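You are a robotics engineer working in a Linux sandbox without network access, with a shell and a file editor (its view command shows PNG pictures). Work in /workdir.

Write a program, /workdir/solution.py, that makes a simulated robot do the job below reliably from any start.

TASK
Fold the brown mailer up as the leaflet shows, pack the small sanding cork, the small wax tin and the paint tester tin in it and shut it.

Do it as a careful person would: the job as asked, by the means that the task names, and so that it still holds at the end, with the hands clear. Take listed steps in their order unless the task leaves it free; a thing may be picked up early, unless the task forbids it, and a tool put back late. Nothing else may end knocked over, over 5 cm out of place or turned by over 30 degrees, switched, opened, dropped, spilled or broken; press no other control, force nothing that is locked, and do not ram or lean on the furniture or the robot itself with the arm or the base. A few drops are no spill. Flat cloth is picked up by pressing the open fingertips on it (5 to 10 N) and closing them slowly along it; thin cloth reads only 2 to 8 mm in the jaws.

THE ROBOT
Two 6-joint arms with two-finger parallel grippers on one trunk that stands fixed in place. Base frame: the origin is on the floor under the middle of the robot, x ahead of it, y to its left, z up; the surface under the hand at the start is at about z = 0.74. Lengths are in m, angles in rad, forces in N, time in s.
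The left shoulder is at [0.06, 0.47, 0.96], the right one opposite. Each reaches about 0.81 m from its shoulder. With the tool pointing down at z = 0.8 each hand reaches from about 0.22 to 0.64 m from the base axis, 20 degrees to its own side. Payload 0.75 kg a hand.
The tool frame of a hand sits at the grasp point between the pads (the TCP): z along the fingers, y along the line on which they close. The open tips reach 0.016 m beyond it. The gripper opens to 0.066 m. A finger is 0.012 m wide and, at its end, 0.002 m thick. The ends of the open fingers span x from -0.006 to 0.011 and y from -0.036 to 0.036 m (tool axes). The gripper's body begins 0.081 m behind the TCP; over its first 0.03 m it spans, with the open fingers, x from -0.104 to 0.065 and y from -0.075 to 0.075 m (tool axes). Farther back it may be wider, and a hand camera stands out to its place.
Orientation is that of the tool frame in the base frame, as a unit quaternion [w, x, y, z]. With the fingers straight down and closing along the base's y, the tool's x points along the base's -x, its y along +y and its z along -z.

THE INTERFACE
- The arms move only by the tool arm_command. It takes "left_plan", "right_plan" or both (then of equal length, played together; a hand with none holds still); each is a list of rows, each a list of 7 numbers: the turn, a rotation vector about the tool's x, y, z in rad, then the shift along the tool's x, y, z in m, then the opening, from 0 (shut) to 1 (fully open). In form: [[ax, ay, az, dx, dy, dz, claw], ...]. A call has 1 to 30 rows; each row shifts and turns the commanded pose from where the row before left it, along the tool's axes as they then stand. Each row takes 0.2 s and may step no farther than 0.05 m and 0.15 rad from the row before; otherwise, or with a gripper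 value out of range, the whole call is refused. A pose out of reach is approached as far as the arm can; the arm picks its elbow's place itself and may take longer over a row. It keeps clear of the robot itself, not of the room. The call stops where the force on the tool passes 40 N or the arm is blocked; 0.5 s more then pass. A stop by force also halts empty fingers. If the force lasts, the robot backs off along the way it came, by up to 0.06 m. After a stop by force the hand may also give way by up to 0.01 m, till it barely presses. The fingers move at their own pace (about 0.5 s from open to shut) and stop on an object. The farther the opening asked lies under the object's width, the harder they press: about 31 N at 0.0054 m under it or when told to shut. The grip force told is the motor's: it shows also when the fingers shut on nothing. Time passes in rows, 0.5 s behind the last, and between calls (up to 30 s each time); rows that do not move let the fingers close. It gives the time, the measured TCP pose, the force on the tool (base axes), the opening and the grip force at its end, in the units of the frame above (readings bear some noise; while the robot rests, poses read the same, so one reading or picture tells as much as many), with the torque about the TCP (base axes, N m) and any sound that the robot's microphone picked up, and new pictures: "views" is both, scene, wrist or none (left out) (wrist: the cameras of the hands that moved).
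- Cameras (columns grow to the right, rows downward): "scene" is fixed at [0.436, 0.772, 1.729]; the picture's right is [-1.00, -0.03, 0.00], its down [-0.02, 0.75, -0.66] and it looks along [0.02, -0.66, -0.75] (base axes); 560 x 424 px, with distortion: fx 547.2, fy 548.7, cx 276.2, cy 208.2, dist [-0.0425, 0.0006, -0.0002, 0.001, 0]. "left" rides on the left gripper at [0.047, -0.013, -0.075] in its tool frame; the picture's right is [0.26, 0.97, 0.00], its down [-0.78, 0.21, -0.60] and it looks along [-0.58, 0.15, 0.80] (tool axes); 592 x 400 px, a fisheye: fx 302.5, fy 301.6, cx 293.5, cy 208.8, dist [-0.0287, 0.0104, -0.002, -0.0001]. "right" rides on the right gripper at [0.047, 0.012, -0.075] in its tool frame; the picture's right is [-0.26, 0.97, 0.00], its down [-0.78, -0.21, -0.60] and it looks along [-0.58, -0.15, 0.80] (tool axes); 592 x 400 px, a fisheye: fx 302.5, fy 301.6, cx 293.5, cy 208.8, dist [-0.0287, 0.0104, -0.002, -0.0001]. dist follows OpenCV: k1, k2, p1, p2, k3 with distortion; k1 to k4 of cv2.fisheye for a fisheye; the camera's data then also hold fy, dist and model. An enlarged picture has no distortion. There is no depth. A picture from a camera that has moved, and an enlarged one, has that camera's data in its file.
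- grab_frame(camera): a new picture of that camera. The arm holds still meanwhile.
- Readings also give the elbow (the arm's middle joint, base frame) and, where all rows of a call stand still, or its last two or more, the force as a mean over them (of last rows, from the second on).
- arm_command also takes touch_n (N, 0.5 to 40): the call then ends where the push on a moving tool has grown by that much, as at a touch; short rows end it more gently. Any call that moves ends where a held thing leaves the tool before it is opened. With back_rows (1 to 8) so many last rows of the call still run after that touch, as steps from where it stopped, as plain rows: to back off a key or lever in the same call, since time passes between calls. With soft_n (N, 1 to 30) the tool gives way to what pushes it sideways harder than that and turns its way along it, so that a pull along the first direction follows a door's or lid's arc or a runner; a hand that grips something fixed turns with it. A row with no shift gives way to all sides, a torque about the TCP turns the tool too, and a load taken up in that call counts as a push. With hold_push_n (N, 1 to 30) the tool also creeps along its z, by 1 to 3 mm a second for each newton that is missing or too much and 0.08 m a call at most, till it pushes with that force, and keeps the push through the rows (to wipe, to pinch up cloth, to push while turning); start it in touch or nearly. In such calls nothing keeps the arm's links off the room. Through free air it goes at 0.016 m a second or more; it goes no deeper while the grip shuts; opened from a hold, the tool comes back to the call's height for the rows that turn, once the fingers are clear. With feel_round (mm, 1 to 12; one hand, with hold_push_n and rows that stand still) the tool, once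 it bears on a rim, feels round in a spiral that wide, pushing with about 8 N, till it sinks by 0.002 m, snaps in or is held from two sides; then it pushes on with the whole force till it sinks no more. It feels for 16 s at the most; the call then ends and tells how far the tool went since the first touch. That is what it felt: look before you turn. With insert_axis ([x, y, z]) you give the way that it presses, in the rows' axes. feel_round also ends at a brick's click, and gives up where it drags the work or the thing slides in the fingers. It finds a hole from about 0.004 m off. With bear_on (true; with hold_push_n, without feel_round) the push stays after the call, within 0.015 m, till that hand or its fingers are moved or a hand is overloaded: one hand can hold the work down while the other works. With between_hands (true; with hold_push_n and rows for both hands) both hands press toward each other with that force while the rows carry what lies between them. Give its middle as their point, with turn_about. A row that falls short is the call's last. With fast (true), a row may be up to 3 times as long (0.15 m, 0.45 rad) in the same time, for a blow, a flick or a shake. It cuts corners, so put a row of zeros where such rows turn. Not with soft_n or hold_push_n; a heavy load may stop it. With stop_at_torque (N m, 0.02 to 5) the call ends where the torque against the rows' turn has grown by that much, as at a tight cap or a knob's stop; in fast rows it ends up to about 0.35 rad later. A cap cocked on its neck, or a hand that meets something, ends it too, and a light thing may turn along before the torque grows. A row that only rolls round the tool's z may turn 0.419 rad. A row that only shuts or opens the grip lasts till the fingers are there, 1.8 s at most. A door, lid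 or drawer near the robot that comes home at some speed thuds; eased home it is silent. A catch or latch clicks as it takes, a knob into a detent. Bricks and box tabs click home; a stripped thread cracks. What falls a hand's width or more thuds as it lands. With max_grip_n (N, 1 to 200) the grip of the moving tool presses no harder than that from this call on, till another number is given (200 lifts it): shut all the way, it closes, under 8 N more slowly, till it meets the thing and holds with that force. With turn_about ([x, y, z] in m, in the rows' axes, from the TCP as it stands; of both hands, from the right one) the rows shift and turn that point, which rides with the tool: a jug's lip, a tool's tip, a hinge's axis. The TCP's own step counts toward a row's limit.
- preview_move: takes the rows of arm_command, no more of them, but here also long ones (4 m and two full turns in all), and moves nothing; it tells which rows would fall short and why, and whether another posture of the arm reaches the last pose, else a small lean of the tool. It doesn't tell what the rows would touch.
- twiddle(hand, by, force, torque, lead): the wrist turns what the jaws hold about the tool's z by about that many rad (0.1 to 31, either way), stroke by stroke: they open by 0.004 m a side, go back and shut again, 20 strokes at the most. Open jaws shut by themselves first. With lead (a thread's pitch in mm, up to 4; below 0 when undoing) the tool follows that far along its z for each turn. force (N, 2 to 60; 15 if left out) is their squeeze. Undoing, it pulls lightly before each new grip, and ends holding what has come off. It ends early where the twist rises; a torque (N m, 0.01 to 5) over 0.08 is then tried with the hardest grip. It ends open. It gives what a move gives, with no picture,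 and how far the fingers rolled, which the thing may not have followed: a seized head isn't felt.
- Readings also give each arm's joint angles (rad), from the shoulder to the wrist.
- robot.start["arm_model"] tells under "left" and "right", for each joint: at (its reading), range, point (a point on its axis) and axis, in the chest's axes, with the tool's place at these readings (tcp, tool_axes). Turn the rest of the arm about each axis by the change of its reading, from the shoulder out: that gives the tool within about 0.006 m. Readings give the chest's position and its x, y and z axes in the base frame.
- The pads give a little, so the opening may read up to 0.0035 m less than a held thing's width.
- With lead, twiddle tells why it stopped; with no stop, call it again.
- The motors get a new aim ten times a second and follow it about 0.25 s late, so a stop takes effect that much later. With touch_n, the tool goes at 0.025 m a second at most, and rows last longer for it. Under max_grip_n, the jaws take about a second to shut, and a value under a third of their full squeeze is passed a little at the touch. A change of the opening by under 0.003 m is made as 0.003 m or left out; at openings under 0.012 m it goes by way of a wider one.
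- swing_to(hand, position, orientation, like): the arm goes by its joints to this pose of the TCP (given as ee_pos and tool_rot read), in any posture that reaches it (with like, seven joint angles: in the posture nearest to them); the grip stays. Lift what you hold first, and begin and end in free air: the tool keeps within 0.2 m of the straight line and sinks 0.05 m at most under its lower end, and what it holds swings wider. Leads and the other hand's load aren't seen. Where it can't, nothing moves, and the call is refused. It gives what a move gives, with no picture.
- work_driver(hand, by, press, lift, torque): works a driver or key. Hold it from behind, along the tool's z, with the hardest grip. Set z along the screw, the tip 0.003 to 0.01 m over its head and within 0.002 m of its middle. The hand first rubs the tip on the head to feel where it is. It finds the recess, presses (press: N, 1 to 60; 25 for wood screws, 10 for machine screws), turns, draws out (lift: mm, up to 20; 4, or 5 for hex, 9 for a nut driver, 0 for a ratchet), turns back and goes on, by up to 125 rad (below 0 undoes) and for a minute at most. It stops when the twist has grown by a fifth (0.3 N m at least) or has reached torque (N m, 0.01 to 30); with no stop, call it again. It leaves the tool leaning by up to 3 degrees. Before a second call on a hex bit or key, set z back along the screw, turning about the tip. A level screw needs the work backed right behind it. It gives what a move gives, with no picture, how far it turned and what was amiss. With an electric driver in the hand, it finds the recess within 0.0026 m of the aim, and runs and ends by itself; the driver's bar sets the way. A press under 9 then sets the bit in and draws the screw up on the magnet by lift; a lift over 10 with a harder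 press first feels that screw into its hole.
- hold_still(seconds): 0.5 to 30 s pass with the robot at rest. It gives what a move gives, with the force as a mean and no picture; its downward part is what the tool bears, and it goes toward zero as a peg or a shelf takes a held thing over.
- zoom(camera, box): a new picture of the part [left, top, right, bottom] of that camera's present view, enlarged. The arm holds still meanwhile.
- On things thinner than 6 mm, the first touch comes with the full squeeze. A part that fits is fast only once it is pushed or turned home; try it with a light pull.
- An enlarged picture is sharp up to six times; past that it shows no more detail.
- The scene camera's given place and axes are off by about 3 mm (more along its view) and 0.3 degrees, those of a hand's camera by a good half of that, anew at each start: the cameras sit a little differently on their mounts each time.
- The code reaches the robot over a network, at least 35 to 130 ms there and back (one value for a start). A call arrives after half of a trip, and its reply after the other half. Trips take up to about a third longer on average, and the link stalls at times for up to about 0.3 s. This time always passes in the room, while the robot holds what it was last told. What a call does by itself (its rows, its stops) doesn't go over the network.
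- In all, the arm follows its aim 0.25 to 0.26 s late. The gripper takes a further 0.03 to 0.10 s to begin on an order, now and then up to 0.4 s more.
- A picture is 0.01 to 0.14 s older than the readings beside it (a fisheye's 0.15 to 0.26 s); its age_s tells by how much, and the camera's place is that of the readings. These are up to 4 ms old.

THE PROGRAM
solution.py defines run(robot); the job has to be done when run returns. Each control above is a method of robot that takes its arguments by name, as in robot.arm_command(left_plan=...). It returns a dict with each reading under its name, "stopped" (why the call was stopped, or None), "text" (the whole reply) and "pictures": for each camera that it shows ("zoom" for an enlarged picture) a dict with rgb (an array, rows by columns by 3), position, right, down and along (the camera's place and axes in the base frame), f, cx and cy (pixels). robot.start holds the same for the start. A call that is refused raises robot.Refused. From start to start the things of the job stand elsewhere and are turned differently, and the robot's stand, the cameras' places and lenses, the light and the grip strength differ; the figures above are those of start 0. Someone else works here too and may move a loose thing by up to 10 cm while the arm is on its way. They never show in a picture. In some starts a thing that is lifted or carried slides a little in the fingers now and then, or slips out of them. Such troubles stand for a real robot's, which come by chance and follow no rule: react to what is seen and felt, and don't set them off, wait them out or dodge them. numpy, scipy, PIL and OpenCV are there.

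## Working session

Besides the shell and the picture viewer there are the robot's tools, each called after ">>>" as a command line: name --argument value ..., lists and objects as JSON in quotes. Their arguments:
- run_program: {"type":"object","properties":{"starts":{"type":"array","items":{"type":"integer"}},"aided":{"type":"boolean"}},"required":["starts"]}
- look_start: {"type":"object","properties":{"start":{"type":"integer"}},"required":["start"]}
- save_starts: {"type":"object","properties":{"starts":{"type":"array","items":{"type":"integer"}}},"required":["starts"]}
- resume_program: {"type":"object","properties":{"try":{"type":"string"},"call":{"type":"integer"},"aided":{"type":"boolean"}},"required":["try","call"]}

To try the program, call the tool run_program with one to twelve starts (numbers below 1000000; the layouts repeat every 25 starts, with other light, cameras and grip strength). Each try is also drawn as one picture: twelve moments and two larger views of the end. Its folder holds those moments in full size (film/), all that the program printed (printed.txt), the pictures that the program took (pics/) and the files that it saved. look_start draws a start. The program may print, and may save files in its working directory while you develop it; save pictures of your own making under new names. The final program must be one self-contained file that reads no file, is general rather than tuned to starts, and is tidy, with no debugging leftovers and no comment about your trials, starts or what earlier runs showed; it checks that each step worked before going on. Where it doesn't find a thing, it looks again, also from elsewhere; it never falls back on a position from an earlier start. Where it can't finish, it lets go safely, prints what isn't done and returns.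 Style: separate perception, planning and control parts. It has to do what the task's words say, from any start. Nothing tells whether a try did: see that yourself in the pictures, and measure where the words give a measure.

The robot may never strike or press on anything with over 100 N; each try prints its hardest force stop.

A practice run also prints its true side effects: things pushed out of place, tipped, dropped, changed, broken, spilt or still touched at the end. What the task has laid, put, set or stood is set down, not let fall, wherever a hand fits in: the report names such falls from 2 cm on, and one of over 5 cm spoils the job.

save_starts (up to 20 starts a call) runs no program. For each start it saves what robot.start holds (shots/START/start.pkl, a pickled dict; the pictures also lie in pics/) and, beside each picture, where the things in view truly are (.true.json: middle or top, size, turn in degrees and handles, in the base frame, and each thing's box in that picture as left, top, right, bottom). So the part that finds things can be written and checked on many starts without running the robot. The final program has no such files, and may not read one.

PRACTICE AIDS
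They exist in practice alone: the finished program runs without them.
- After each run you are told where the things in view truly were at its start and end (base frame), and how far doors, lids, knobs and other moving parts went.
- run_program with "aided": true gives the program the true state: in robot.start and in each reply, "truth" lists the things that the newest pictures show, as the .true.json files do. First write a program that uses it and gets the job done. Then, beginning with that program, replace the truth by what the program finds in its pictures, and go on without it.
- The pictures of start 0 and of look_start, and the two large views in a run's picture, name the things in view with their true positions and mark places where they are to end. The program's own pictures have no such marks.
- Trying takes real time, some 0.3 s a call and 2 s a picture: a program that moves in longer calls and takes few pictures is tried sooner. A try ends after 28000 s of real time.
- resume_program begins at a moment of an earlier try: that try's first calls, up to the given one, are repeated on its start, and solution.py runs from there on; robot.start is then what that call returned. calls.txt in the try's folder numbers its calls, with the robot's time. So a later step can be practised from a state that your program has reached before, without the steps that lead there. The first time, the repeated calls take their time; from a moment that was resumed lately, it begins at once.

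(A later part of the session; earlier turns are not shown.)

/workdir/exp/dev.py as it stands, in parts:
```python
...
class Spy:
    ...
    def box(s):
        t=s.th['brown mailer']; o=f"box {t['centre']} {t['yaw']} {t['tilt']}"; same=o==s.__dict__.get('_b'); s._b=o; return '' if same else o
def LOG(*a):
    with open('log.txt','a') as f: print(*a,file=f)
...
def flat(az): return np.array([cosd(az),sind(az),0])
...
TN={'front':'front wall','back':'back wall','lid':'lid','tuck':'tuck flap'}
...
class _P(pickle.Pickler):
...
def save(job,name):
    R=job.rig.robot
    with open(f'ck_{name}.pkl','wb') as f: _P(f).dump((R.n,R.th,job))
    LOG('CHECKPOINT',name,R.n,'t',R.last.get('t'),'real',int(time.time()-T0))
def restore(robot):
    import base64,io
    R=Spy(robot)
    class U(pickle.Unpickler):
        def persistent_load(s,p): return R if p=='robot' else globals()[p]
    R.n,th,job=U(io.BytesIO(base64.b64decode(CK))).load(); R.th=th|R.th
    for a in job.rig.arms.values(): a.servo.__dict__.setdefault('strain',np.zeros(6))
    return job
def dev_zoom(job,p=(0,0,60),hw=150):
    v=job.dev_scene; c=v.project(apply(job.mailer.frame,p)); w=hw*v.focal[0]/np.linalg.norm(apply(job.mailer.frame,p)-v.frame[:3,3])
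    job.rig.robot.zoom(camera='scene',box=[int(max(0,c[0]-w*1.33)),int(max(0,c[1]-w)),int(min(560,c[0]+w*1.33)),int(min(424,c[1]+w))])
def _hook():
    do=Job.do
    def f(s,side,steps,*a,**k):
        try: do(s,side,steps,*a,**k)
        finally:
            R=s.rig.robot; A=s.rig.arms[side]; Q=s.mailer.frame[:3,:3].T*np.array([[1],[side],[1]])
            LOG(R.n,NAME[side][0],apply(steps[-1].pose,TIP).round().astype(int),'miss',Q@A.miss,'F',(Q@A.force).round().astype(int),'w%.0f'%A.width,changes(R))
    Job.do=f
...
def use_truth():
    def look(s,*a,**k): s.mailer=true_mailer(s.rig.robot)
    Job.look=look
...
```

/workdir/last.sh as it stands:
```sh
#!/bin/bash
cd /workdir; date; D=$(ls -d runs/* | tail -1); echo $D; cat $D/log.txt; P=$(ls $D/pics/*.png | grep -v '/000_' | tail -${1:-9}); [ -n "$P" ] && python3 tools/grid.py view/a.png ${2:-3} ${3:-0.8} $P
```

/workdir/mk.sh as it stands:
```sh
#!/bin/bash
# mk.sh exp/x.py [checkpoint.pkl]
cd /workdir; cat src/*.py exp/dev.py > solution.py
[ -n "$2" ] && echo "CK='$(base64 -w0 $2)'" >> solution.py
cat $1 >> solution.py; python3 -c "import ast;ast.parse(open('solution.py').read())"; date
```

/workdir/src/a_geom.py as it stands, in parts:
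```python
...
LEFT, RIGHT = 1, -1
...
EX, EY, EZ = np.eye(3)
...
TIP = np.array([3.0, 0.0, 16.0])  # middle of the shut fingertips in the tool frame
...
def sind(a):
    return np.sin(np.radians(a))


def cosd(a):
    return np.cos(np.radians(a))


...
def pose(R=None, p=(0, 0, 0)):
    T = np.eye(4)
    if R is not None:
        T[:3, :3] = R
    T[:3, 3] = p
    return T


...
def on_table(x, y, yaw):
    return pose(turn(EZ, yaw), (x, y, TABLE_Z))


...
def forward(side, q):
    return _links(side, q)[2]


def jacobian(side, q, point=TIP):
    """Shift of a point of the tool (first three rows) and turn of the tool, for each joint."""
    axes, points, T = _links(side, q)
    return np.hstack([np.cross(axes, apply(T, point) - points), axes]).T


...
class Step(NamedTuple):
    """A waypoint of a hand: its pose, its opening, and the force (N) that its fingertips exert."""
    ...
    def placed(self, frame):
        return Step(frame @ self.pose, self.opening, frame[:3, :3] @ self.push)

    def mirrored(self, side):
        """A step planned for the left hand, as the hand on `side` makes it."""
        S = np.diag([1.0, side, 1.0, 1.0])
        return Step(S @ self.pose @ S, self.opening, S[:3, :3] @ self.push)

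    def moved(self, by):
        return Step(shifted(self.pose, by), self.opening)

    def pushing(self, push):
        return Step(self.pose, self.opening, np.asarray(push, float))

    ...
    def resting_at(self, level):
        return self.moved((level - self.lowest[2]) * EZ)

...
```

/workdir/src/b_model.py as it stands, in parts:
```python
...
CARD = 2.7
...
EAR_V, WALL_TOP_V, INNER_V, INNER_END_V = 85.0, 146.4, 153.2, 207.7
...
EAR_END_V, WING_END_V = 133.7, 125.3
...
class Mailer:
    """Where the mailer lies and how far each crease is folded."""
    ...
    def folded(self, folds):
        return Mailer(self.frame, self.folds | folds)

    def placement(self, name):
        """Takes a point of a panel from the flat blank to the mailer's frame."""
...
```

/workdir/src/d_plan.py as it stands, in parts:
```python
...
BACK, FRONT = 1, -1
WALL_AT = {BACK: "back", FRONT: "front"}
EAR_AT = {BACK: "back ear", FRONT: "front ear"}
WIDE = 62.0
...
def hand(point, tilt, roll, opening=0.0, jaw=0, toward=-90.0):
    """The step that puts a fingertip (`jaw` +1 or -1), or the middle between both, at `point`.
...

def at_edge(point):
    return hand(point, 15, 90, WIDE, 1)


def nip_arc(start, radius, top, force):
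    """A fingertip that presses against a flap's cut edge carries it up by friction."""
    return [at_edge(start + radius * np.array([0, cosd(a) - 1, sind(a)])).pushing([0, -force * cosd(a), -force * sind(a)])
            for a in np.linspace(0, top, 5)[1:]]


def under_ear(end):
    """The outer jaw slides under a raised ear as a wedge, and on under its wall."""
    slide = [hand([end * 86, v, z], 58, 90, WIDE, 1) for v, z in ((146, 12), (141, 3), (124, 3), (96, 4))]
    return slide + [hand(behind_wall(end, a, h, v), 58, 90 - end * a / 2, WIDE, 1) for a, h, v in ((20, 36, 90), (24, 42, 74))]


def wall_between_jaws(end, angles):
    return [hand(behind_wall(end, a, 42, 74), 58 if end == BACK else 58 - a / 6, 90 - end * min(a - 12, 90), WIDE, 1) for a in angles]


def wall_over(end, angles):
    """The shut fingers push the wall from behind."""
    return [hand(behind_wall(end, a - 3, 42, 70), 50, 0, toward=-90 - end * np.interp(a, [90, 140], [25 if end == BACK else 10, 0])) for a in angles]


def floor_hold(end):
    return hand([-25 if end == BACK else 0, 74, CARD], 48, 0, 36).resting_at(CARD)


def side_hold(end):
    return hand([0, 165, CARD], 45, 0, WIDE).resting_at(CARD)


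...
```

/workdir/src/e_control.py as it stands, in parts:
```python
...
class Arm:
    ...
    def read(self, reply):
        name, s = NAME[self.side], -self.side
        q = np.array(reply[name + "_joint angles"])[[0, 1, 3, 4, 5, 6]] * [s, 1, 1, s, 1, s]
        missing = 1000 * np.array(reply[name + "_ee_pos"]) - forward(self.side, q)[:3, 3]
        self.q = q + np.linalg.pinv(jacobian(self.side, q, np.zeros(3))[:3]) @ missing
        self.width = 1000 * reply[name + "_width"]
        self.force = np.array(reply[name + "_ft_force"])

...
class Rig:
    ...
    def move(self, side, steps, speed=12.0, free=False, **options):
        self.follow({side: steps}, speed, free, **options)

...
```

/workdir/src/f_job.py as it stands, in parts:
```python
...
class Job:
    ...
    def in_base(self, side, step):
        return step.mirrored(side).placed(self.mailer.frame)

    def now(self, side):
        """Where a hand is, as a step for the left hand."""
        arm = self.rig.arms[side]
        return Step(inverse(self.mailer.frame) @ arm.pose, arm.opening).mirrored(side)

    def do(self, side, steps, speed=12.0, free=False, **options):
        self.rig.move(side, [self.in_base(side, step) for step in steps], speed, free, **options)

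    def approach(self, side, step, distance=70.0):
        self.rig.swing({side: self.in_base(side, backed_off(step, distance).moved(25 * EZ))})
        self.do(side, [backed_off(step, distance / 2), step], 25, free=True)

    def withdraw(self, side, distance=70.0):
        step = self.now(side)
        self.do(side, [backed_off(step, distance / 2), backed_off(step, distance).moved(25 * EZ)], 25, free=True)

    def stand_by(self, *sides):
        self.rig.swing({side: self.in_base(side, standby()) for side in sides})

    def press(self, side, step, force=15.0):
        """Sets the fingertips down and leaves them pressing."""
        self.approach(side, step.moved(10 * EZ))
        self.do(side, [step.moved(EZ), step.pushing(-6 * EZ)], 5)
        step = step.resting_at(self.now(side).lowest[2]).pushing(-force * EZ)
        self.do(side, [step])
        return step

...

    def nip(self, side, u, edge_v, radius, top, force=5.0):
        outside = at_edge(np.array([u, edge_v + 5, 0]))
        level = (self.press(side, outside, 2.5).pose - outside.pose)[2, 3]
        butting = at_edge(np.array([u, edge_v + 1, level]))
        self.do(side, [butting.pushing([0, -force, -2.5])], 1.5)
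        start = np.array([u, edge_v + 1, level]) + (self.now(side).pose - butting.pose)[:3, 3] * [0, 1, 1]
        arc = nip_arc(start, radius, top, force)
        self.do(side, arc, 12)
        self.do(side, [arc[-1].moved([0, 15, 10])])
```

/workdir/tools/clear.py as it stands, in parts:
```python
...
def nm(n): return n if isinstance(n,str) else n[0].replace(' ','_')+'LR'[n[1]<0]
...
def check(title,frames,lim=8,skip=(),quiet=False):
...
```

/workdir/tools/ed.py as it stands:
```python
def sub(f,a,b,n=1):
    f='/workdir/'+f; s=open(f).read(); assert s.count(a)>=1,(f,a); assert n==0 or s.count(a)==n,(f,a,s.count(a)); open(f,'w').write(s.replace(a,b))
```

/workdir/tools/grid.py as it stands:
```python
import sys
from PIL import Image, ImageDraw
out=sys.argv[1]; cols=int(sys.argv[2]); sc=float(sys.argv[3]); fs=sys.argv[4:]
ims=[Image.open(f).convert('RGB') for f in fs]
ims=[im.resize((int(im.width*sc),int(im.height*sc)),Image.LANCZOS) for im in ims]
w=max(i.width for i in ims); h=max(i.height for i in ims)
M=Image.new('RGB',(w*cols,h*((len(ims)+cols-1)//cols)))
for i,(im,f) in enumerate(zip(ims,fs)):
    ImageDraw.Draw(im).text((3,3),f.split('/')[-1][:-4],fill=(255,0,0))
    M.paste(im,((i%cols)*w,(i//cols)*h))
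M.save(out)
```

```bash
cd /workdir && ./last.sh 6 3 0.8
```

```text
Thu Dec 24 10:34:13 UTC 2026
runs/020_start19
35 r [ 0 20 15] miss [ 0.4 -0.5  0.6] F [-2  4  4] w62  box [0.297, -0.059, 0.741] -90.0 0
36 r [ 0 20  5] miss [-0.2 -0.2  1.1] F [-3  4 15] w62  
37 r [ 0 20  6] miss [-0.5  0.2  0.2] F [ 4 -6  2] w62  
drag (315, -30, 0)  box [0.313, -0.035, 0.741] -89.0 0 [-0.9 -2.5  0.2] [ -7.5 -11.2  18.6]
drag (315, -10, 20)  box [0.321, -0.02, 0.741] -84.0 0 [ 3.2 -4.4  0.6] [-7.5 -7.8 16.1]
drag (315, 0, 0)  box [0.318, -0.006, 0.741] -85.0 0 [ 8.9 -7.5  0.4] [ 4.6 -1.4  7.8]
41 r [ 0 56 93] miss [-1.   2.  -2.5] F [ 3 -3 -6] w62  box [0.316, -0.006, 0.742] -85.0 0
44 l [-25  74  17] miss [-0.5  0.6  0.1] F [-2  4  3] w36  
45 l [-25  74   7] miss [-0.8 -0.7  0.2] F [-3  4 10] w36  box [0.316, -0.006, 0.741] -85.0 0
46 l [-25  74   7] miss [-1.  -0.5 -0.4] F [ 3 -5 15] w36  
CHECKPOINT held 46 t 71.6 real 65
48 r [ 78 108  18] miss [1.7 0.1 1.1] F [-6  3  4] w62  box [0.316, -0.006, 0.741] -86.0 0
49 r [ 78 108   8] miss [1.  0.3 2.1] F [ 2 -1 15] w62  
50 r [ 78 108  10] miss [ 0.7 -0.2 -0.1] F [ 5 -4 -4] w62  
51 r [ 78 104  10] miss [ 0.4 -1.7  0.5] F [-1  8  3] w63  box [0.316, -0.005, 0.741] -85.0 0
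52 r [78 93 40] miss [-10.7 -13.1  -1. ] F [ 0 -1 -6] w62 beR=6 
53 r [ 78 108  50] miss [ 0.1 -0.7  0.3] F [ 7 -5 -6] w62  
54 r [ 78 127 143] miss [ 0.3 -0.  -0.5] F [ 1 -2 -5] w62  
CHECKPOINT ear 54 t 82.2 real 80
56 r [ 86 129  39] miss [-1.  -0.4  0.1] F [-5  1  4] w62  
57 r [ 86 124  30] miss [-0.2 -0.3  0.8] F [-5  2  4] w62  
58 r [ 86 107  30] miss [-0.1  0.6  0.2] F [-6  3  3] w62 beR=9 
59 r [86 79 31] miss [ 1.6  1.6 -1. ] F [-6  4  4] w62 beR=22 box [0.316, -0.005, 0.742] -85.0 0
60 r [83 73 38] miss [ 2.5  3.  -3.6] F [ 8 -1 -9] w62 feL=1 beL=1 oL=2 beR=26 box [0.316, -0.004, 0.744] -85.0 1
61 r [87 57 43] miss [ 4.5  6.8 -3.4] F [-5  6  2] w63 back=3 feL=4 beL=4 oL=4 beR=23 box [0.317, -0.004, 0.748] -85.0 4
63 r [63 61 53] miss [ 7.5  7.7 -3.1] F [ 9 -2 -8] w63 back=6 feL=9 beL=8 oL=10 beR=26 box [0.316, -0.004, 0.756] -85.0 10
64 r [34 68 52] miss [11.8 10.4 -3.9] F [ 10   0 -10] w63 feL=12 beL=12 oL=13 beR=32 oR=-5 tR=-1 box [0.315, -0.003, 0.761] -86.0 13
65 r [10 74 42] miss [16.  12.4 -1.5] F [  9   2 -10] w63 feL=10 beL=9 oL=10 beR=65 tR=-3 iR=-3 box [0.317, -0.003, 0.757] -85.0 10
67 r [77 58 48] miss [-0.8 -1.1  1.2] F [-6  2  4] w62 back=-0 feL=1 beL=1 oL=0 beR=28 oR=0 tR=-0 box [0.317, -0.003, 0.741] -84.0 0
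68 r [ 77 142 127] miss [-0.  -1.3  0.2] F [ 6 -2 -6] w62 beR=27 iR=-0 
69 l [-27 148  99] miss [ 0.  -1.2 -0.3] F [ 5 -4 -5] w36  box [0.316, -0.001, 0.742] -85.0 0
CHECKPOINT back1 70 t None real 114
72 l [  0 165  17] miss [-0.5  0.3  0.4] F [-3  4  4] w62 wL=1 
73 l [  0 165   7] miss [-0.2  0.4 -0.1] F [-4  3  8] w62  
74 l [  0 165   6] miss [-0.3  0.6 -0.3] F [ 1 -3 14] w62  
  call 76 {'stopped': 'stopped in row 6 (right hand): the force on the tool passed its limit at 40 N (the readings are from after the stop); the commanded pose is now the measured one'}
76 r [ 93  70 -14] miss [0. 0. 0.] F [ 5 -4  0] w0 beR=25 box [0.315, -0.001, 0.742] -85.0 0
```

```bash
cd /workdir
cat > exp/e12.py <<'E'
def run(robot):
    use_truth(); j=restore(robot); R=j.rig.robot; side=RIGHT
    for name,u,ev,rad,force,tilt in ((('front ear',side),-78,EAR_END_V,49,5,15),(('back ear',side),78,EAR_END_V,49,9,5),(('inner',side),0,INNER_END_V,58,9,15),(('wing',side),175,WING_END_V,48,6,30)):
        edge=lambda p: hand(np.array(p,float),tilt,90,WIDE,1)
        try:
            outside=edge([u,ev+5,0]); level=(j.press(side,outside,2.5).pose-outside.pose)[2,3]
            b=edge([u,ev+1,level]); j.do(side,[b.pushing([0,-force,-2.5])],1.5)
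            start=np.array([u,ev+1,level])+(j.now(side).pose-b.pose)[:3,3]*[0,1,1]
            for a in (0,4,8,8,8,14,14,20,20,26,32,32):
                st=edge(start+rad*np.array([0,cosd(a)-1,sind(a)])).pushing([0,-force*cosd(a),-force*sind(a)])
                j.rig.move(side,[j.in_base(side,st)]); d=(j.now(side).pose-edge(start).pose)[:3,3]
                LOG(' ',a,d,'geo %.1f'%np.degrees(np.arctan2(d[2],rad+d[1])),[R.th[TN[n]]['now'] for n in ([name] if name[0]!='inner' else [name,('top',side),('outer',side)]) if TN[n] in R.th],j.rig.arms[side].force.round(),R.box())
            j.do(side,[j.now(side).moved([0,15,10])]); j.withdraw(side); j.look()
        except Trouble as e: LOG('T',e)
E
./mk.sh exp/e12.py runs/020_start19/ck_held.pkl
```

```text
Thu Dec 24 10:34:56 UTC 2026
```

>>> resume_program --try "020_start19" --call 46 --aided true

```text
start 19: the program ran to its end; ended at 145 s after 76 calls; force stops 0; side effects: wm box is still touched; picture: runs/021_start19/film.png
truly, at the start (base frame, m): brown mailer middle [0.297, -0.059, 0.741], turned -90.0 degrees; small sanding cork middle [0.324, 0.331, 0.749], turned 111.0 degrees; brown mailer inside top [0.301, -0.059, 0.743], turned -90.0 degrees; small wax tin middle [0.401, 0.208, 0.75], turned 74.0 degrees; paint tester tin middle [0.493, 0.274, 0.753], turned -133.0 degrees; brown mailer back wall middle [0.38, -0.059, 0.741], turned to -0.0 degrees (shut 90.0, open 0.0); brown mailer left back ear middle [0.378, 0.05, 0.741], turned to 0.0 degrees (shut 90.0, open 0.0); brown mailer left outer wall middle [0.296, 0.058, 0.741], turned to -0.0 degrees (shut 90.0, open 0.0); brown mailer left wall top middle [0.296, 0.091, 0.741], turned to 0.0 degrees (shut 90.0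, open 0.0); brown mailer lid middle [0.461, -0.059, 0.741], turned to -0.0 degrees (shut 90.0, open 0.0); brown mailer left lid wing middle [0.461, 0.04, 0.741], turned to 0.0 degrees (shut 90.0, open 0.0); brown mailer front wall middle [0.214, -0.059, 0.741], turned to -0.0 degrees (shut 90.0, open 0.0); brown mailer left inner wall middle [0.296, 0.123, 0.741], turned to 0.0 degrees (shut 90.0, open 0.0); brown mailer left front ear middle [0.215, 0.049, 0.741], turned to -0.0 degrees (shut 90.0, open 0.0); brown mailer right back ear middle [0.378, -0.167, 0.741], turned to 0.0 degrees (shut 90.0, open 0.0); brown mailer right outer wall middle [0.297, -0.177, 0.741], turned to -0.0 degrees (shut 90.0, open 0.0)
truly, at the end (base frame, m): brown mailer middle [0.324, 0.004, 0.741], turned -79.0 degrees; small sanding cork middle [0.324, 0.331, 0.749], turned 111.0 degrees; brown mailer inside top [0.328, 0.004, 0.743], turned -79.0 degrees; small wax tin middle [0.401, 0.208, 0.75], turned 74.0 degrees; paint tester tin middle [0.493, 0.274, 0.753], turned -133.0 degrees; brown mailer left outer wall middle [0.301, 0.119, 0.742], turned to 0.1 degrees (shut 90.0, open 0.0); brown mailer left front ear middle [0.223, 0.094, 0.742], turned to 0.1 degrees (shut 90.0, open 0.0); brown mailer left wall top middle [0.295, 0.151, 0.742], turned to -0.0 degrees (shut 90.0, open 0.0); brown mailer front wall middle [0.243, -0.012, 0.742], turned to 0.1 degrees (shut 90.0, open 0.0); brown mailer left inner wall middle [0.289, 0.182, 0.742], turned to 0.0 degrees (shut 90.0, open 0.0); brown mailer left back ear middle [0.383, 0.126, 0.742], turned to 0.0 degrees (shut 90.0, open 0.0); brown mailer back wall middle [0.406, 0.02, 0.742], turned to -0.0 degrees (shut 90.0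, open 0.0); brown mailer right lid wing middle [0.505, -0.061, 0.742], turned to -0.0 degrees (shut 90.0, open 0.0); brown mailer right back ear middle [0.425, -0.087, 0.747], turned to 12.8 degrees (shut 90.0, open 0.0); brown mailer left lid wing middle [0.467, 0.132, 0.742], turned to 0.0 degrees (shut 90.0, open 0.0); brown mailer right front ear middle [0.265, -0.119, 0.744], turned to 4.8 degrees (shut 90.0, open 0.0)
truly, parts that move: brown mailer back wall turns from 90 (shut) to 0 (open) degrees: -0 at the start, -0 to -0 on the way, -0 at the end; brown mailer left back ear turns from 90 (shut) to 0 (open) degrees: 0 at the start, 0 to 0.1 on the way, 0 at the end; brown mailer left outer wall turns from 90 (shut) to 0 (open) degrees: -0 at the start, -0 to 0.1 on the way, 0.1 at the end; brown mailer left wall top turns from 90 (shut) to 0 (open) degrees: 0 at the start, 0 to 0 on the way, -0 at the end; brown mailer lid turns from 90 (shut) to 0 (open) degrees: -0 at the start, -0 to -0 on the way, -0 at the end; brown mailer left lid wing turns from 90 (shut) to 0 (open) degrees: 0 at the start, 0 to 0 on the way, 0 at the end; brown mailer front wall turns from 90 (shut) to 0 (open) degrees: -0 at the start, -0 to 0.1 on the way, 0.1 at the end; brown mailer left inner wall turns from 90 (shut) to 0 (open) degrees: 0 at the start, 0 to 0 on the way, 0 at the end
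```

```bash
cd /workdir && ./last.sh 6 3 0.8; head -3 runs/020_start19/calls.txt; tail -3 runs/020_start19/calls.txt
```

```text
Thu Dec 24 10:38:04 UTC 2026
runs/021_start19
48 r [-78 108  18] miss [1.2 0.2 0.9] F [-2  4  3] w62  box [0.316, -0.006, 0.741] -86.0 0
49 r [-78 108   8] miss [ 1.3 -0.6  1.4] F [-2  2 14] w62  
50 r [-78 108  10] miss [ 0.4 -0.5  0.2] F [ 2 -4 -6] w62  
51 r [-78 104  10] miss [-0.7  0.9  0.3] F [-6 13  9] w64  box [0.315, -0.006, 0.741] -86.0 0
  0 [-1.  -0.4 -0. ] geo -0.0 [0.0] [ 4. -1. -3.] 
  4 [-0.7 -0.5  1.3] geo 1.5 [1.6] [ 3. -0. -8.] box [0.315, -0.005, 0.741] -86.0 0
  8 [-0.7 -0.7  4.8] geo 5.6 [5.7] [-1. -6. -6.] 
  8 [-0.8 -0.8  5.1] geo 6.0 [6.1] [-0. -4. -7.] 
  8 [-0.8 -0.9  5.3] geo 6.2 [6.4] [ 0. -4. -8.] 
  14 [-0.9 -1.7 10.2] geo 12.2 [12.1] [ 0. -5. -6.] 
  14 [-0.8 -1.8 10.4] geo 12.5 [12.3] [ 1. -5. -7.] 
  20 [-1.1 -2.9 14.9] geo 18.0 [17.6] [ 0. -5. -7.] 
  20 [-1.2 -3.2 15.2] geo 18.4 [18.0] [-0. -5. -5.] 
  26 [-1.  -6.2 20.4] geo 25.5 [4.8] [ 1. -0. -6.] 
  32 [ -3.7 -12.2  26.4] geo 35.6 [4.8] [-1. -1. -6.] 
  32 [ -3.6 -12.4  26.6] geo 36.0 [4.8] [ 0.  0. -7.] 
64 r [-82 107  47] miss [ 0.4 -1.1 -0.1] F [ 4 -5 -6] w62 feR=5 
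65 r [-81 125 139] miss [-0.8 -1.1  0.5] F [ 0 -1 -5] w62  
67 r [ 78 107  13] miss [0.6 0.3 1.3] F [-2  3  3] w62  
68 r [ 78 107   3] miss [ 1.  -0.3  2.3] F [-3  4 13] w62  
69 r [ 78 107   5] miss [ 0.   0.2 -0.2] F [ 6 -5 -5] w62  
70 r [ 78 103   5] miss [-1.8 -3.6  0.9] F [-5 16  7] w64  box [0.316, -0.004, 0.741] -85.0 0
  0 [ 1.5 -2.2  1.2] geo 1.5 [1.8] [ -4. -18.   2.] box [0.317, -0.003, 0.741] -84.0 0
  4 [ 1.3 -2.4  3.2] geo 3.9 [4.4] [ 4. -8. -6.] 
  8 [ 1.2 -2.8  6. ] geo 7.4 [7.8] [ 5. -8. -6.] 
  8 [ 1.2 -2.6  7. ] geo 8.6 [8.6] [ 4. -7. -6.] 
  8 [ 1.3 -2.6  7.3] geo 8.9 [8.9] [ 5. -7. -6.] 
  14 [ 1.3 -3.6 12. ] geo 14.8 [14.7] [ 5. -7. -5.] 
  14 [ 1.3 -3.8 12.4] geo 15.4 [15.0] [ 5. -7. -6.] 
  20 [ 0.9 -4.8 16.5] geo 20.4 [19.9] [ 4. -8. -4.] 
  20 [ 1.2 -5.  17.2] geo 21.4 [20.6] [ 4. -7. -5.] 
  26 [ 0.9 -7.  21.6] geo 27.2 [26.2] [ 4. -6. -4.] 
  32 [  0.7 -10.9  28.1] geo 36.4 [34.9] [ 2. -7. -1.] 
  32 [  0.7 -11.1  28.4] geo 36.8 [35.3] [ 2. -7. -1.] 
83 r [ 79 103  44] miss [2.6 0.4 0.4] F [ 9 -7 -5] w62 beR=13 
84 r [ 82 112 139] miss [-0.5  0.1  0.2] F [ 2 -2 -4] w62  
86 r [  0 182  18] miss [-0.3  0.7 -0.3] F [-4  3  4] w62  
87 r [  0 182   8] miss [0.5 0.4 2.2] F [ 0  0 18] w62  
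88 r [  0 182  10] miss [-0.   0.2 -0.2] F [ 1 -2 -3] w62  
89 r [  0 178  10] miss [-0.5 -1.3  1.1] F [-3 14  8] w65  box [0.317, -0.002, 0.741] -84.0 0
  0 [-0.3 -0.2 -0.1] geo -0.1 [-0.2, -0.1, 0.2] [  1. -12.  -4.] 
  4 [-0.4 -0.1  0.9] geo 0.9 [-0.2, -0.1, 0.8] [  2. -10.  -7.] 
  8 [0.  0.1 4.8] geo 4.7 [-0.2, 0.2, 2.6] [ 2. -9. -7.] 
  8 [-0.1 -0.1  5.3] geo 5.2 [0.1, 0.5, 2.6] [  0. -11.  -6.] 
  8 [ 0.  -0.2  5.9] geo 5.8 [0.2, 0.6, 2.6] [  1. -10.  -6.] 
  14 [ 0.2 -1.1 11.5] geo 11.4 [6.0, 5.9, -0.0] [  1. -10.  -7.] 
  14 [ 0.2 -1.2 11.7] geo 11.6 [6.2, 6.0, -0.0] [  1. -10.  -6.] 
  20 [ 0.3 -2.4 17.2] geo 17.1 [8.9, 8.5, -0.0] [  0. -10.  -6.] 
  20 [ 0.4 -2.6 17.4] geo 17.4 [9.1, 8.6, -0.0] [  2. -12.  -5.] 
  26 [-0.1 -4.5 22.8] geo 23.1 [12.0, 11.4, -0.0] [ 1. -9. -4.] 
  32 [-10.5 -24.9  30.2] geo 42.4 [-0.5, -0.5, 0.6] [-1. -1. -6.] 
  32 [-10.  -25.1  30.7] geo 43.0 [-0.5, -0.5, 0.6] [ 0.  1. -5.] 
102 r [-10 166  52] miss [-0.7 -1.3 -1.4] F [ 6 -4 -6] w62  
103 r [-10 185 143] miss [ 0.2 -0.3 -0.8] F [ 1 -1 -4] w62  
105 r [175 103  26] miss [-0.7 -1.6 -0.3] F [-8  5  3] w62  
106 r [175 103  16] miss [-0.3 -0.6  2.8] F [-2  2 16] w60  
107 r [175 103  19] miss [-0.9 -1.2 -0.3] F [ 9 -5 -3] w62  
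108 r [175  99  19] miss [ -6.4 -12.4   0.9] F [-9  7  5] w62  box [0.321, 0.001, 0.741] -82.0 0
  0 [-14.2 -27.3   6.1] geo 16.3 [-0.0] [-10.  -6.   3.] box [0.324, 0.004, 0.741] -79.0 0
  4 [-13.9 -27.7   9.4] geo 24.7 [-0.0] [ 6.  4. -6.] 
  8 [-14.2 -27.6  12.2] geo 30.8 [-0.0] [ 5.  4. -6.] 
  8 [-14.2 -27.6  12.7] geo 31.8 [-0.0] [ 5.  3. -6.] 
  8 [-14.2 -27.7  13. ] geo 32.6 [-0.0] [ 5.  4. -6.] 
  14 [-14.5 -27.6  15.6] geo 37.3 [-0.0] [ 3.  3. -6.] 
  14 [-14.4 -27.7  16. ] geo 38.1 [-0.0] [ 3.  3. -6.] 
  20 [-13.4 -26.2  18.7] geo 40.6 [-0.0] [ 4.  4. -5.] 
  20 [-13.3 -26.2  19. ] geo 41.1 [-0.0] [ 5.  3. -6.] 
  26 [-13.4 -26.2  21.7] geo 44.9 [-0.0] [ 4.  2. -6.] 
  32 [-13.5 -26.9  25.8] geo 50.7 [-0.0] [ 0.  1. -5.] 
  32 [-12.5 -27.1  27.2] geo 52.5 [-0.0] [ 1.  0. -5.] 
121 r [162  74  57] miss [-0.7 -1.3  0.5] F [12 -7 -6] w62  
122 r [163 109 142] miss [ 0.9 -0.1  1.5] F [ 2 -1 -5] w62  
1 1.8 s arm_command
2 4.3 s arm_command
3 5.4 s hold_still
74 108.0 s arm_command
75 111.9 s arm_command
76 113.8 s arm_commandls: cannot access 'runs/021_start19/pics/*.png': No such file or directory
```

```bash
cd /workdir
cat > tools/c2.py <<'E'
exec(open('/workdir/tools/clear.py').read())
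for end,x0,base in ((BACK,315,{}),(FRONT,400,{'back':86})):
  M=on_table(x0,0,0); W=WALL_AT[end]; E=(EAR_AT[end],LEFT); m=Mailer(M,base); sk=('floor',W,nm(E),'innerR')
  for args in ([([-15,48,0],55,0,36,0,-90),([-15,48,0],50,0,50,0,-65),([-15,48,0],55,0,62,0,-55),([-15,48,0],55,30,50,0,-75)] if end==BACK else [([0,48,0],50,0,50,0,-90),([0,48,0],55,0,62,0,-90),([5,48,0],50,0,50,0,-80)]):
    hold=hand(np.array(args[0],float),*args[1:]).resting_at(CARD).mirrored(RIGHT).placed(M)
    A=np.arange(30,111,20); check(str(args),[(m.folded({E:15,W:a}),{LEFT:s.placed(M),RIGHT:hold}) for a,s in zip(A,wall_between_jaws(end,A))]+[(m,{LEFT:hand(np.array([end*78,120,30.]),0,90,WIDE,1).placed(M),RIGHT:hold})],skip=sk)
E
python3 tools/c2.py
```

```text
## ([-15, 48, 0], 55, 0, 36, 0, -90) | L reach 509 q345 [-113.   45.  -49.]..[  0.  60. 154.] | R reach 355 q345 [ 121.   42. -158.]..[ 121.   42. -158.]
    Lfing+/back_earL -7@0, Rd405/wingR -6@4, Rfing-/wingR -4@4, Lfing+/wingL -2@1, Lfing+/back -1@1, Rbody/wingR -1@4, Rd405/tuck -0@4, Rrail/wingR 0@4, Ltip+/wingL 3@3, Rcam/topR 3@0, Rcam/innerR 3@0, Ltip+/lid 3@3
## ([-15, 48, 0], 50, 0, 50, 0, -65) | L reach 509 q345 [-113.   45.  -49.]..[  0.  60. 154.]
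    R/UNREACH -99@0, Lfing+/back_earL -7@0, Rd405/tuck -6@4, Rrail/plat -4@0, Lfing+/wingL -2@1, Lfing+/back -1@1, Rd405/lid 3@4, Ltip+/wingL 3@3, Ltip+/lid 3@3, Lfing+/lid 3@3, Rd405/wingR 5@4, Rbody/plat 5@0
## ([-15, 48, 0], 55, 0, 62, 0, -55) | L reach 509 q345 [-113.   45.  -49.]..[  0.  60. 154.]
    R/UNREACH -99@0, Rbody/plat -17@0, Rrail/plat -16@0, Lfing+/back_earL -7@0, Lfing+/wingL -2@1, Lfing+/back -1@1, Ltip+/wingL 3@3, Rcam/front_earR 3@0, Ltip+/lid 3@3, Lfing+/lid 3@3, Rtip+/front 5@0, Rfing+/floor 6@0
## ([-15, 48, 0], 55, 30, 50, 0, -75) | L reach 509 q345 [-113.   45.  -49.]..[  0.  60. 154.] | R reach 328 q345 [ 149.   38. -139.]..[ 149.   38. -139.]
    Lfing+/back_earL -7@0, Rbrk/wingR -3@4, Rd405/wingR -3@4, Lfing+/wingL -2@1, Lfing+/back -1@1, Ltip+/wingL 3@3, Ltip+/lid 3@3, Lfing+/lid 3@3, Rfing-/floor 6@0, Rfing-/outerR 6@0, Rfing-/table 7@0, Rfing-/back_earR 7@4
## ([0, 48, 0], 50, 0, 50, 0, -90) | L reach 466 q345 [-108.   33.  -72.]..[ 0. 53. 38.] | R reach 433 q345 [  90.   38. -131.]..[  90.   38. -131.]
    Rfing+/front_earR -8@4, Rfing+/front -7@4, Lfing+/front_earL -7@1, Rrail/wingR -4@0, Lrail/wingL -3@4, Lfing+/front -3@2, Rfing-/back_earR 4@0, Rfing-/wingR 6@0, Rfing-/lid 7@0, Rfing-/back 7@0, Rfing-/floor 7@0
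## ([0, 48, 0], 55, 0, 62, 0, -90) | L reach 466 q345 [-108.   33.  -72.]..[ 0. 53. 38.] | R reach 429 q345 [  98.   42. -139.]..[  98.   42. -139.]
    Rfing+/front_earR -8@4, Lfing+/front_earL -7@1, Rfing+/front -5@4, Lrail/wingL -3@4, Lfing+/front -3@2, Rfing-/back_earR -2@0, Rfing-/wingR 0@0, Rfing-/back 2@0, Rfing-/lid 2@0, Rcam/topR 3@0, Rcam/innerR 3@0, Rrail/wingR 3@0
## ([5, 48, 0], 50, 0, 50, 0, -80) | L reach 466 q345 [-108.   33.  -72.]..[ 0. 53. 38.] | R reach 417 q345 [ 106.   31. -137.]..[ 106.   31. -137.]
    Rfing+/front -8@4, Rfing+/front_earR -8@4, Lfing+/front_earL -7@1, Lrail/wingL -3@4, Lfing+/front -3@2, Rcam/front_earR 3@4, Rrail/wingR 3@0, Rrail/front_earR 5@3
```

```bash
cd /workdir && python3 - <<'E'
exec(open('tools/ed.py').read())
s=open('src/f_job.py').read(); s=s[:s.index('    def nip(')]+'''    def nip(self, side, u, edge_v, radius, top, force=7.0):
        outside = at_edge(np.array([u, edge_v + 5, 0]))
        level = (self.press(side, outside, 1.0).pose - outside.pose)[2, 3]
        start = np.array([u, edge_v + 1, level])
        butting = at_edge(start)
        self.do(side, [butting.pushing([0, -2.5, -1]), butting.pushing([0, -3, -8]), butting.pushing([0, -force, -6])], 1.5)
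        start += (self.now(side).pose - butting.pose)[:3, 3] * [0, 1, 1]
        self.do(side, nip_arc(start, radius, top, force), 14)
        self.do(side, [self.now(side).moved([0, 15, 10])])
'''
open('src/f_job.py','w').write(s)
sub('src/d_plan.py','''def at_edge(point):
    return hand(point, 15, 90, WIDE, 1)''','''def at_edge(point, tilt=5.0):
    return hand(point, tilt, 90, WIDE, 1)''')
sub('src/d_plan.py','''sind(a)])).pushing([0, -force * cosd(a), -force * sind(a)])
            for''','''sind(a)]), 5 - a / 3)
            .pushing([0, -force * cosd(a), -force * sind(a)]) for''')
sub('src/d_plan.py','hand([-25 if end == BACK else 0, 74, CARD], 48, 0, 36)','hand([-20 if end == BACK else 0, 52, CARD], 52, 0, 40)')
E
cat > exp/e13.py <<'E'
def run(robot):
    use_truth(); j=restore(robot)
    st=hand([0,20,CARD],30,0,WIDE).resting_at(CARD); st=j.press(RIGHT,st,5)
    j.rig.move(RIGHT,[st.mirrored(RIGHT).placed(on_table(315,0,0))],8); j.look(); j.withdraw(RIGHT); j.look(); j.stand_by(RIGHT)
    j.press(LEFT,floor_hold(BACK),20); j.look(); save(j,'held')
    for i in range(4):
        j.nip(RIGHT,78,EAR_END_V,49,36); j.look()
        if j.mailer.folds['back ear',RIGHT]>6: break
    j.withdraw(RIGHT); save(j,'ear')
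    s=under_ear(BACK); j.approach(RIGHT,s[0])
    j.do(RIGHT,s[1:4],6)
    for t in s[4:]: j.do(RIGHT,[t],6)
    dev_zoom(j)
    for A in ((35,50),(65,80),(95,)): j.do(RIGHT,wall_between_jaws(BACK,A))
    dev_zoom(j); j.do(RIGHT,wall_between_jaws(BACK,(70,50,30))); j.withdraw(RIGHT,100); j.withdraw(LEFT,100); j.look(); dev_zoom(j); save(j,'back1')
    j.press(LEFT,side_hold(BACK)); j.look()
    a0=j.mailer.folds['back']-10
    if a0<20: return
    j.approach(RIGHT,wall_over(BACK,[a0])[0],100)
    for A in ((60,75),(90,105),(120,135),(150,165)): j.do(RIGHT,wall_over(BACK,A))
    dev_zoom(j); j.do(RIGHT,wall_over(BACK,(145,125,105,85,65))); j.withdraw(RIGHT,100); j.look(); dev_zoom(j); save(j,'back2')
E
./mk.sh exp/e13.py runs/019_start19/ck_cal.pkl
```

```text
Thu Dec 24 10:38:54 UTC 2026
```

>>> resume_program --try "019_start19" --call 33 --aided true

```text
start 19: the program ran to its end; ended at 106 s after 37 calls; force stops 0; side effects: wm box left inner is still touched; picture: runs/022_start19/film.png
truly, at the start (base frame, m): brown mailer middle [0.297, -0.059, 0.741], turned -90.0 degrees; small sanding cork middle [0.324, 0.331, 0.749], turned 111.0 degrees; brown mailer inside top [0.301, -0.059, 0.743], turned -90.0 degrees; small wax tin middle [0.401, 0.208, 0.75], turned 74.0 degrees; paint tester tin middle [0.493, 0.274, 0.753], turned -133.0 degrees; brown mailer back wall middle [0.38, -0.059, 0.741], turned to -0.0 degrees (shut 90.0, open 0.0); brown mailer left back ear middle [0.378, 0.05, 0.741], turned to 0.0 degrees (shut 90.0, open 0.0); brown mailer left outer wall middle [0.296, 0.058, 0.741], turned to -0.0 degrees (shut 90.0, open 0.0); brown mailer left wall top middle [0.296, 0.091, 0.741], turned to 0.0 degrees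 (shut 90.0, open 0.0); brown mailer lid middle [0.461, -0.059, 0.741], turned to -0.0 degrees (shut 90.0, open 0.0); brown mailer left lid wing middle [0.461, 0.04, 0.741], turned to 0.0 degrees (shut 90.0, open 0.0); brown mailer front wall middle [0.214, -0.059, 0.741], turned to -0.0 degrees (shut 90.0, open 0.0); brown mailer left inner wall middle [0.296, 0.123, 0.741], turned to 0.0 degrees (shut 90.0, open 0.0); brown mailer left front ear middle [0.215, 0.049, 0.741], turned to -0.0 degrees (shut 90.0, open 0.0); brown mailer right back ear middle [0.378, -0.167, 0.741], turned to 0.0 degrees (shut 90.0, open 0.0); brown mailer right outer wall middle [0.297, -0.177, 0.741], turned to -0.0 degrees (shut 90.0, open 0.0)
truly, at the end (base frame, m): brown mailer middle [0.321, -0.006, 0.742], turned -86.0 degrees; small sanding cork middle [0.324, 0.331, 0.749], turned 111.0 degrees; brown mailer inside top [0.325, -0.006, 0.743], turned -86.0 degrees; small wax tin middle [0.401, 0.208, 0.75], turned 74.0 degrees; paint tester tin middle [0.493, 0.274, 0.753], turned -133.0 degrees; brown mailer left inner wall middle [0.309, 0.175, 0.741], turned to 0.3 degrees (shut 90.0, open 0.0); brown mailer left wall top middle [0.311, 0.144, 0.741], turned to -0.2 degrees (shut 90.0, open 0.0); brown mailer left outer wall middle [0.313, 0.111, 0.741], turned to -0.0 degrees (shut 90.0, open 0.0); brown mailer left front ear middle [0.233, 0.097, 0.742], turned to 0.2 degrees (shut 90.0, open 0.0); brown mailer left back ear middle [0.395, 0.108, 0.742], turned to 0.1 degrees (shut 90.0, open 0.0); brown mailer right back ear middle [0.409, -0.104, 0.757], turned to 39.6 degrees (shut 90.0, open 0.0); brown mailer right wall top middle [0.331, -0.156, 0.742], turned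 to -0.0 degrees (shut 90.0, open 0.0); brown mailer right inner wall middle [0.333, -0.187, 0.742], turned to -0.0 degrees (shut 90.0, open 0.0); brown mailer right outer wall middle [0.329, -0.123, 0.742], turned to 0.2 degrees (shut 90.0, open 0.0); brown mailer right lid wing middle [0.492, -0.093, 0.742], turned to -0.0 degrees (shut 90.0, open 0.0); brown mailer left lid wing middle [0.479, 0.103, 0.742], turned to 0.0 degrees (shut 90.0, open 0.0)
truly, parts that move: brown mailer back wall turns from 90 (shut) to 0 (open) degrees: -0 at the start, -0 to 8.4 on the way, 0.3 at the end; brown mailer left back ear turns from 90 (shut) to 0 (open) degrees: 0 at the start, 0 to 0.1 on the way, 0.1 at the end; brown mailer left outer wall turns from 90 (shut) to 0 (open) degrees: -0 at the start, -0 to 0.2 on the way, -0 at the end; brown mailer left wall top turns from 90 (shut) to 0 (open) degrees: 0 at the start, -0.2 to 0 on the way, -0.2 at the end; brown mailer lid turns from 90 (shut) to 0 (open) degrees: -0 at the start, -0.3 to -0 on the way, -0.3 at the end; brown mailer left lid wing turns from 90 (shut) to 0 (open) degrees: 0 at the start, 0 to 0 on the way, 0 at the end; brown mailer front wall turns from 90 (shut) to 0 (open) degrees: -0 at the start, -0 to 0.2 on the way, 0.2 at the end; brown mailer left inner wall turns from 90 (shut) to 0 (open) degrees: 0 at the start, 0 to 0.3 on the way, 0.3 at the end
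```

```bash
cd /workdir && ./last.sh 6 3 0.8
```

```text
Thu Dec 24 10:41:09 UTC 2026
runs/022_start19
35 r [ 0 20 15] miss [ 0.4 -0.5  0.6] F [-2  4  4] w62  box [0.297, -0.059, 0.741] -90.0 0
36 r [ 0 20  5] miss [ 0.  -0.5  1.1] F [-2  4 14] w62  box [0.297, -0.058, 0.741] -90.0 0
37 r [ 0 20  6] miss [-0.4 -0.4  0.3] F [ 3 -5 -1] w62  
39 r [ 2 49 92] miss [-1.1 -0.7 -1.3] F [ 5 -6 -4] w62  box [0.316, -0.01, 0.742] -90.0 0
42 l [-20  52  17] miss [-0.8  0.3  0.1] F [-3  4  4] w40  
43 l [-20  52   7] miss [-1.4 -1.   0.4] F [-3  4 12] w40  box [0.316, -0.01, 0.741] -90.0 0
44 l [-20  52   7] miss [-2.5 -0.  -0.5] F [ 1 -1 24] w40  
CHECKPOINT held 44 t 70.5 real 24
46 r [ 78 107  13] miss [0.8 0.7 0.4] F [-5  5  3] w62  
47 r [ 78 107   3] miss [ 2.8 -0.4  2.2] F [-1  1 14] w62  
48 r [ 78 107   5] miss [0.7 0.8 0.1] F [ 0 -1 -4] w62  
49 r [ 78 103   5] miss [-0.8 -1.5  0.3] F [2 8 0] w64  
50 r [78 92 27] miss [ 1.3  0.3 -1.4] F [-4 14  3] w64 beR=33 box [0.317, -0.01, 0.741] -89.0 0
51 r [ 79 108  36] miss [ 0.6 -0.4 -1. ] F [ 9 -8 -5] w62 beR=11 
52 r [ 79 101 129] miss [ 0.6  0.2 -0.7] F [ 1 -1 -5] w62  
CHECKPOINT ear 52 t 82.0 real 42
54 r [ 86 129  39] miss [-1.6 -0.5 -0.1] F [-4  3  4] w62  
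55 r [86 79 31] miss [1.6 1.9 0.1] F [-5  3  4] w62 beR=23 
56 r [83 73 38] miss [ 1.6  3.6 -5.4] F [ 7 -2 -9] w63 back=2 beR=31 box [0.317, -0.009, 0.741] -89.0 0
57 r [87 57 43] miss [ 6.8  9.2 -4.6] F [-5  6  2] w63 back=8 beR=34 box [0.322, -0.006, 0.742] -86.0 0
59 r [63 61 53] miss [ 4.6  3.7 -2. ] F [ 6 -2 -7] w62 back=2 beR=94 box [0.321, -0.007, 0.741] -86.0 0
60 r [34 68 52] miss [ 3.   1.2 -0.7] F [ 7 -3 -8] w62 beR=100 
61 r [21 72 47] miss [ 0.2 -0.7  0.4] F [ 5 -3 -6] w62 beR=52 
63 r [82 58 46] miss [-0.5 -1.1  1.2] F [-5  2  4] w62 back=0 beR=24 
64 r [ 82 142 125] miss [ 0.6 -0.5  0.7] F [ 6 -4 -6] w62 beR=40 
65 l [-20 131  94] miss [-0.3 -1.7 -0.7] F [ 4 -5 -6] w40  box [0.321, -0.006, 0.741] -86.0 0
CHECKPOINT back1 66 t None real 85
68 l [  0 165  17] miss [-0.9  0.3  0. ] F [-4  3  4] w62  
69 l [  0 165   7] miss [-1.6  0.5 -0.4] F [-5  4 10] w62  box [0.321, -0.006, 0.742] -86.0 0
70 l [  0 165   6] miss [-1.6  0.6 -0.2] F [-2  0 17] w62  
```

View /workdir/view/a.png

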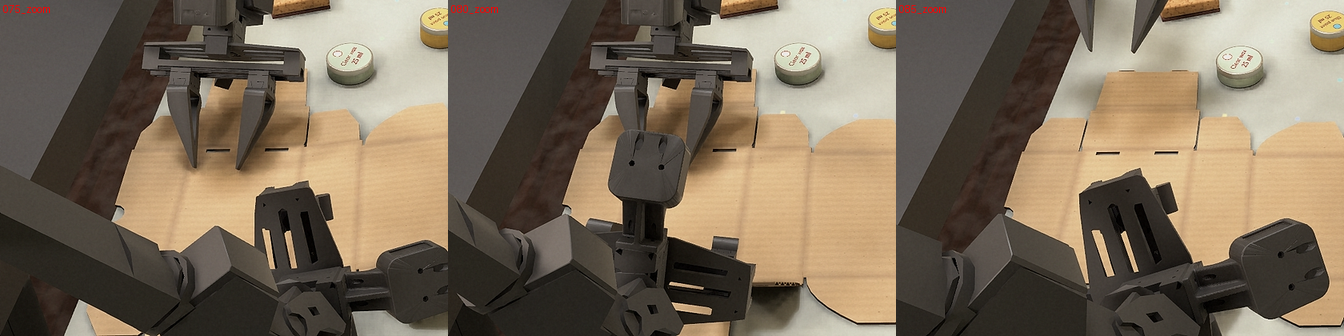

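```bash
cd /workdir
python3 - <<'E'
exec(open('tools/ed.py').read())
s=open('src/d_plan.py').read()
a=s.index('def under_ear'); b=s.index('def wall_over')
s=s[:a]+'''def pinch(folds, name, point, toward, face=1, opening=0.0, jaw=0):
    """Jaws round a panel, the fingertips at its `point` and pointing `toward` a heading, both as it lay flat.

    With `face` 1 the jaw +1 is on the panel's outside. With a `jaw` given, that one touches the panel.
    """
    z, y = np.array([cosd(toward), sind(toward), 0]), -face * EZ
    R = np.stack([np.cross(y, z), y, z], 1)
    touching = TIP + jaw * max(opening - CARD, 0) / 2 * EY
    return Step(Mailer(None, folds).placement(name) @ pose(R, [*point, CARD / 2] - R @ touching), opening)


def ear_held(end, wall, ear=50.0, opening=0.0):
    name = EAR_AT[end], LEFT
    return pinch({WALL_AT[end]: wall, name: ear}, name, (end * 92, 93), -90 - end * 28, 1, opening, 1)


def under_ear(end):
    """The outer jaw slides under a raised ear as a wedge, and the jaws shut on it."""
    slide = [hand([end * u, v, z], 58, 90, WIDE, 1) for u, v, z in ((82, 146, 12), (82, 141, 3), (84, 124, 3), (90, 102, 5))]
    return slide + [ear_held(end, 0, 45, WIDE)] + [ear_held(end, 0, 50, w) for w in (50, 40, 30, 20, 10, 0, 0)]


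def wall_by_ear(end, angles, force):
    return [ear_held(end, a, np.interp(a, [40, 100], [50, 20])).pushing(force * np.array([-end * sind(a), 0, cosd(a)])) for a in angles]


'''+s[b:]
open('src/d_plan.py','w').write(s)
sub('exp/dev.py',"""'F',(Q@A.force).round().astype(int),""","""'f',Q@(A.push+np.linalg.lstsq(jacobian(side,A.q)[:3].T/SG[:,None],A.servo.STIFFNESS*(A.servo.aim-A.q)/SG,rcond=None)[0]),""")
sub('exp/dev.py',"def _hook():","SG=np.array([100,600,400,30,150,30.])\ndef _hook():")
E
cat > tools/c2.py <<'E'
exec(open('/workdir/tools/clear.py').read())
for end,x0,base in ((BACK,315,{}),(FRONT,400,{'back':86})):
    M=on_table(x0,0,0); W=WALL_AT[end]; E=(EAR_AT[end],LEFT); m=Mailer(M,base); sk=('floor',W,nm(E),'innerR')
    hold=floor_hold(end).mirrored(RIGHT).placed(M)
    check('under',[(m.folded({E:e}),{LEFT:s.placed(M),RIGHT:hold}) for e,s in zip([11,11,11,25,45]+[50]*7,under_ear(end))],skip=sk)
    A=np.arange(0,101,20); check('up',[(m.folded({E:np.interp(a,[40,100],[50,20]),W:a}),{LEFT:s.placed(M),RIGHT:hold}) for a,s in zip(A,wall_by_ear(end,A,0))],skip=sk)
    A=np.arange(100,166,13); check('over',[(m.folded({E:e,W:a}),{LEFT:ear_held(end,a,e).placed(M)}) for a,e in zip(A,np.linspace(20,-38,6))],skip=sk)
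E
python3 tools/c2.py
```

```text
## under | L reach 532 q345 [-97.  48.   2.]..[-50.  73.  57.] | R reach 352 q345 [ 119.   38. -156.]..[ 119.   38. -156.]
    Lfing+/back_earL -1@10, Lfing-/back_earL -1@10, Lfing+/table 5@1, Rfing+/front 8@0, Rtip+/front 8@0, Rfing+/floor 8@0
## up | L reach 524 q345 [-148.   23.    6.]..[-50.  72. 157.] | R reach 352 q345 [ 119.   38. -156.]..[ 119.   38. -156.]
    L/UNREACH -99@5, Lfing-/back_earL -1@2, Lfing+/back_earL -1@3, Rrail/wingR 1@5, Rfing+/front 8@0, Rtip+/front 8@0, Rfing+/floor 8@0
## over | L reach 317 q345 [-155.   33. -162.]..[-137.   58.  -96.]
    L/UNREACH -99@0, Ld405/plat -21@5, Lfing-/back_earL -1@1, Lfing+/back_earL -1@0, Lcam/table 6@1, Lcam/innerL 7@2, Lrail/innerL 7@3
## under | L reach 332 q345 [-116.   27.   69.]..[169.  50. 128.] | R reach 429 q345 [  94.   40. -135.]..[  94.   40. -135.]
    Lfing-/front_earL -1@10, Lfing+/front_earL -1@10, Rrail/wingR 2@0, Lbody/plat 3@9, Lfing+/table 5@1, Lcam/plat 8@4
## up | L reach 436 q345 [-125.   14.  -46.]..[167.  68. 124.] | R reach 429 q345 [  94.   40. -135.]..[  94.   40. -135.]
    Ld405/table -26@5, Rfing+/front_earR -3@5, Rfing+/front -1@5, Lfing+/front_earL -1@5, Lfing-/front_earL -1@2, Rrail/wingR 2@0, Lbody/plat 3@0, Ld405/innerL 6@4, Lcam/plat 8@0
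## over | L reach 453 q345 [ -89.   55. -143.]..[-65.  68. -46.]
    Ld405/table -30@1, Lfing+/front_earL -1@0, Lfing-/front_earL -1@1, Lrail/innerL 5@3, Ld405/innerL 6@0, Lrail/table 7@3
```

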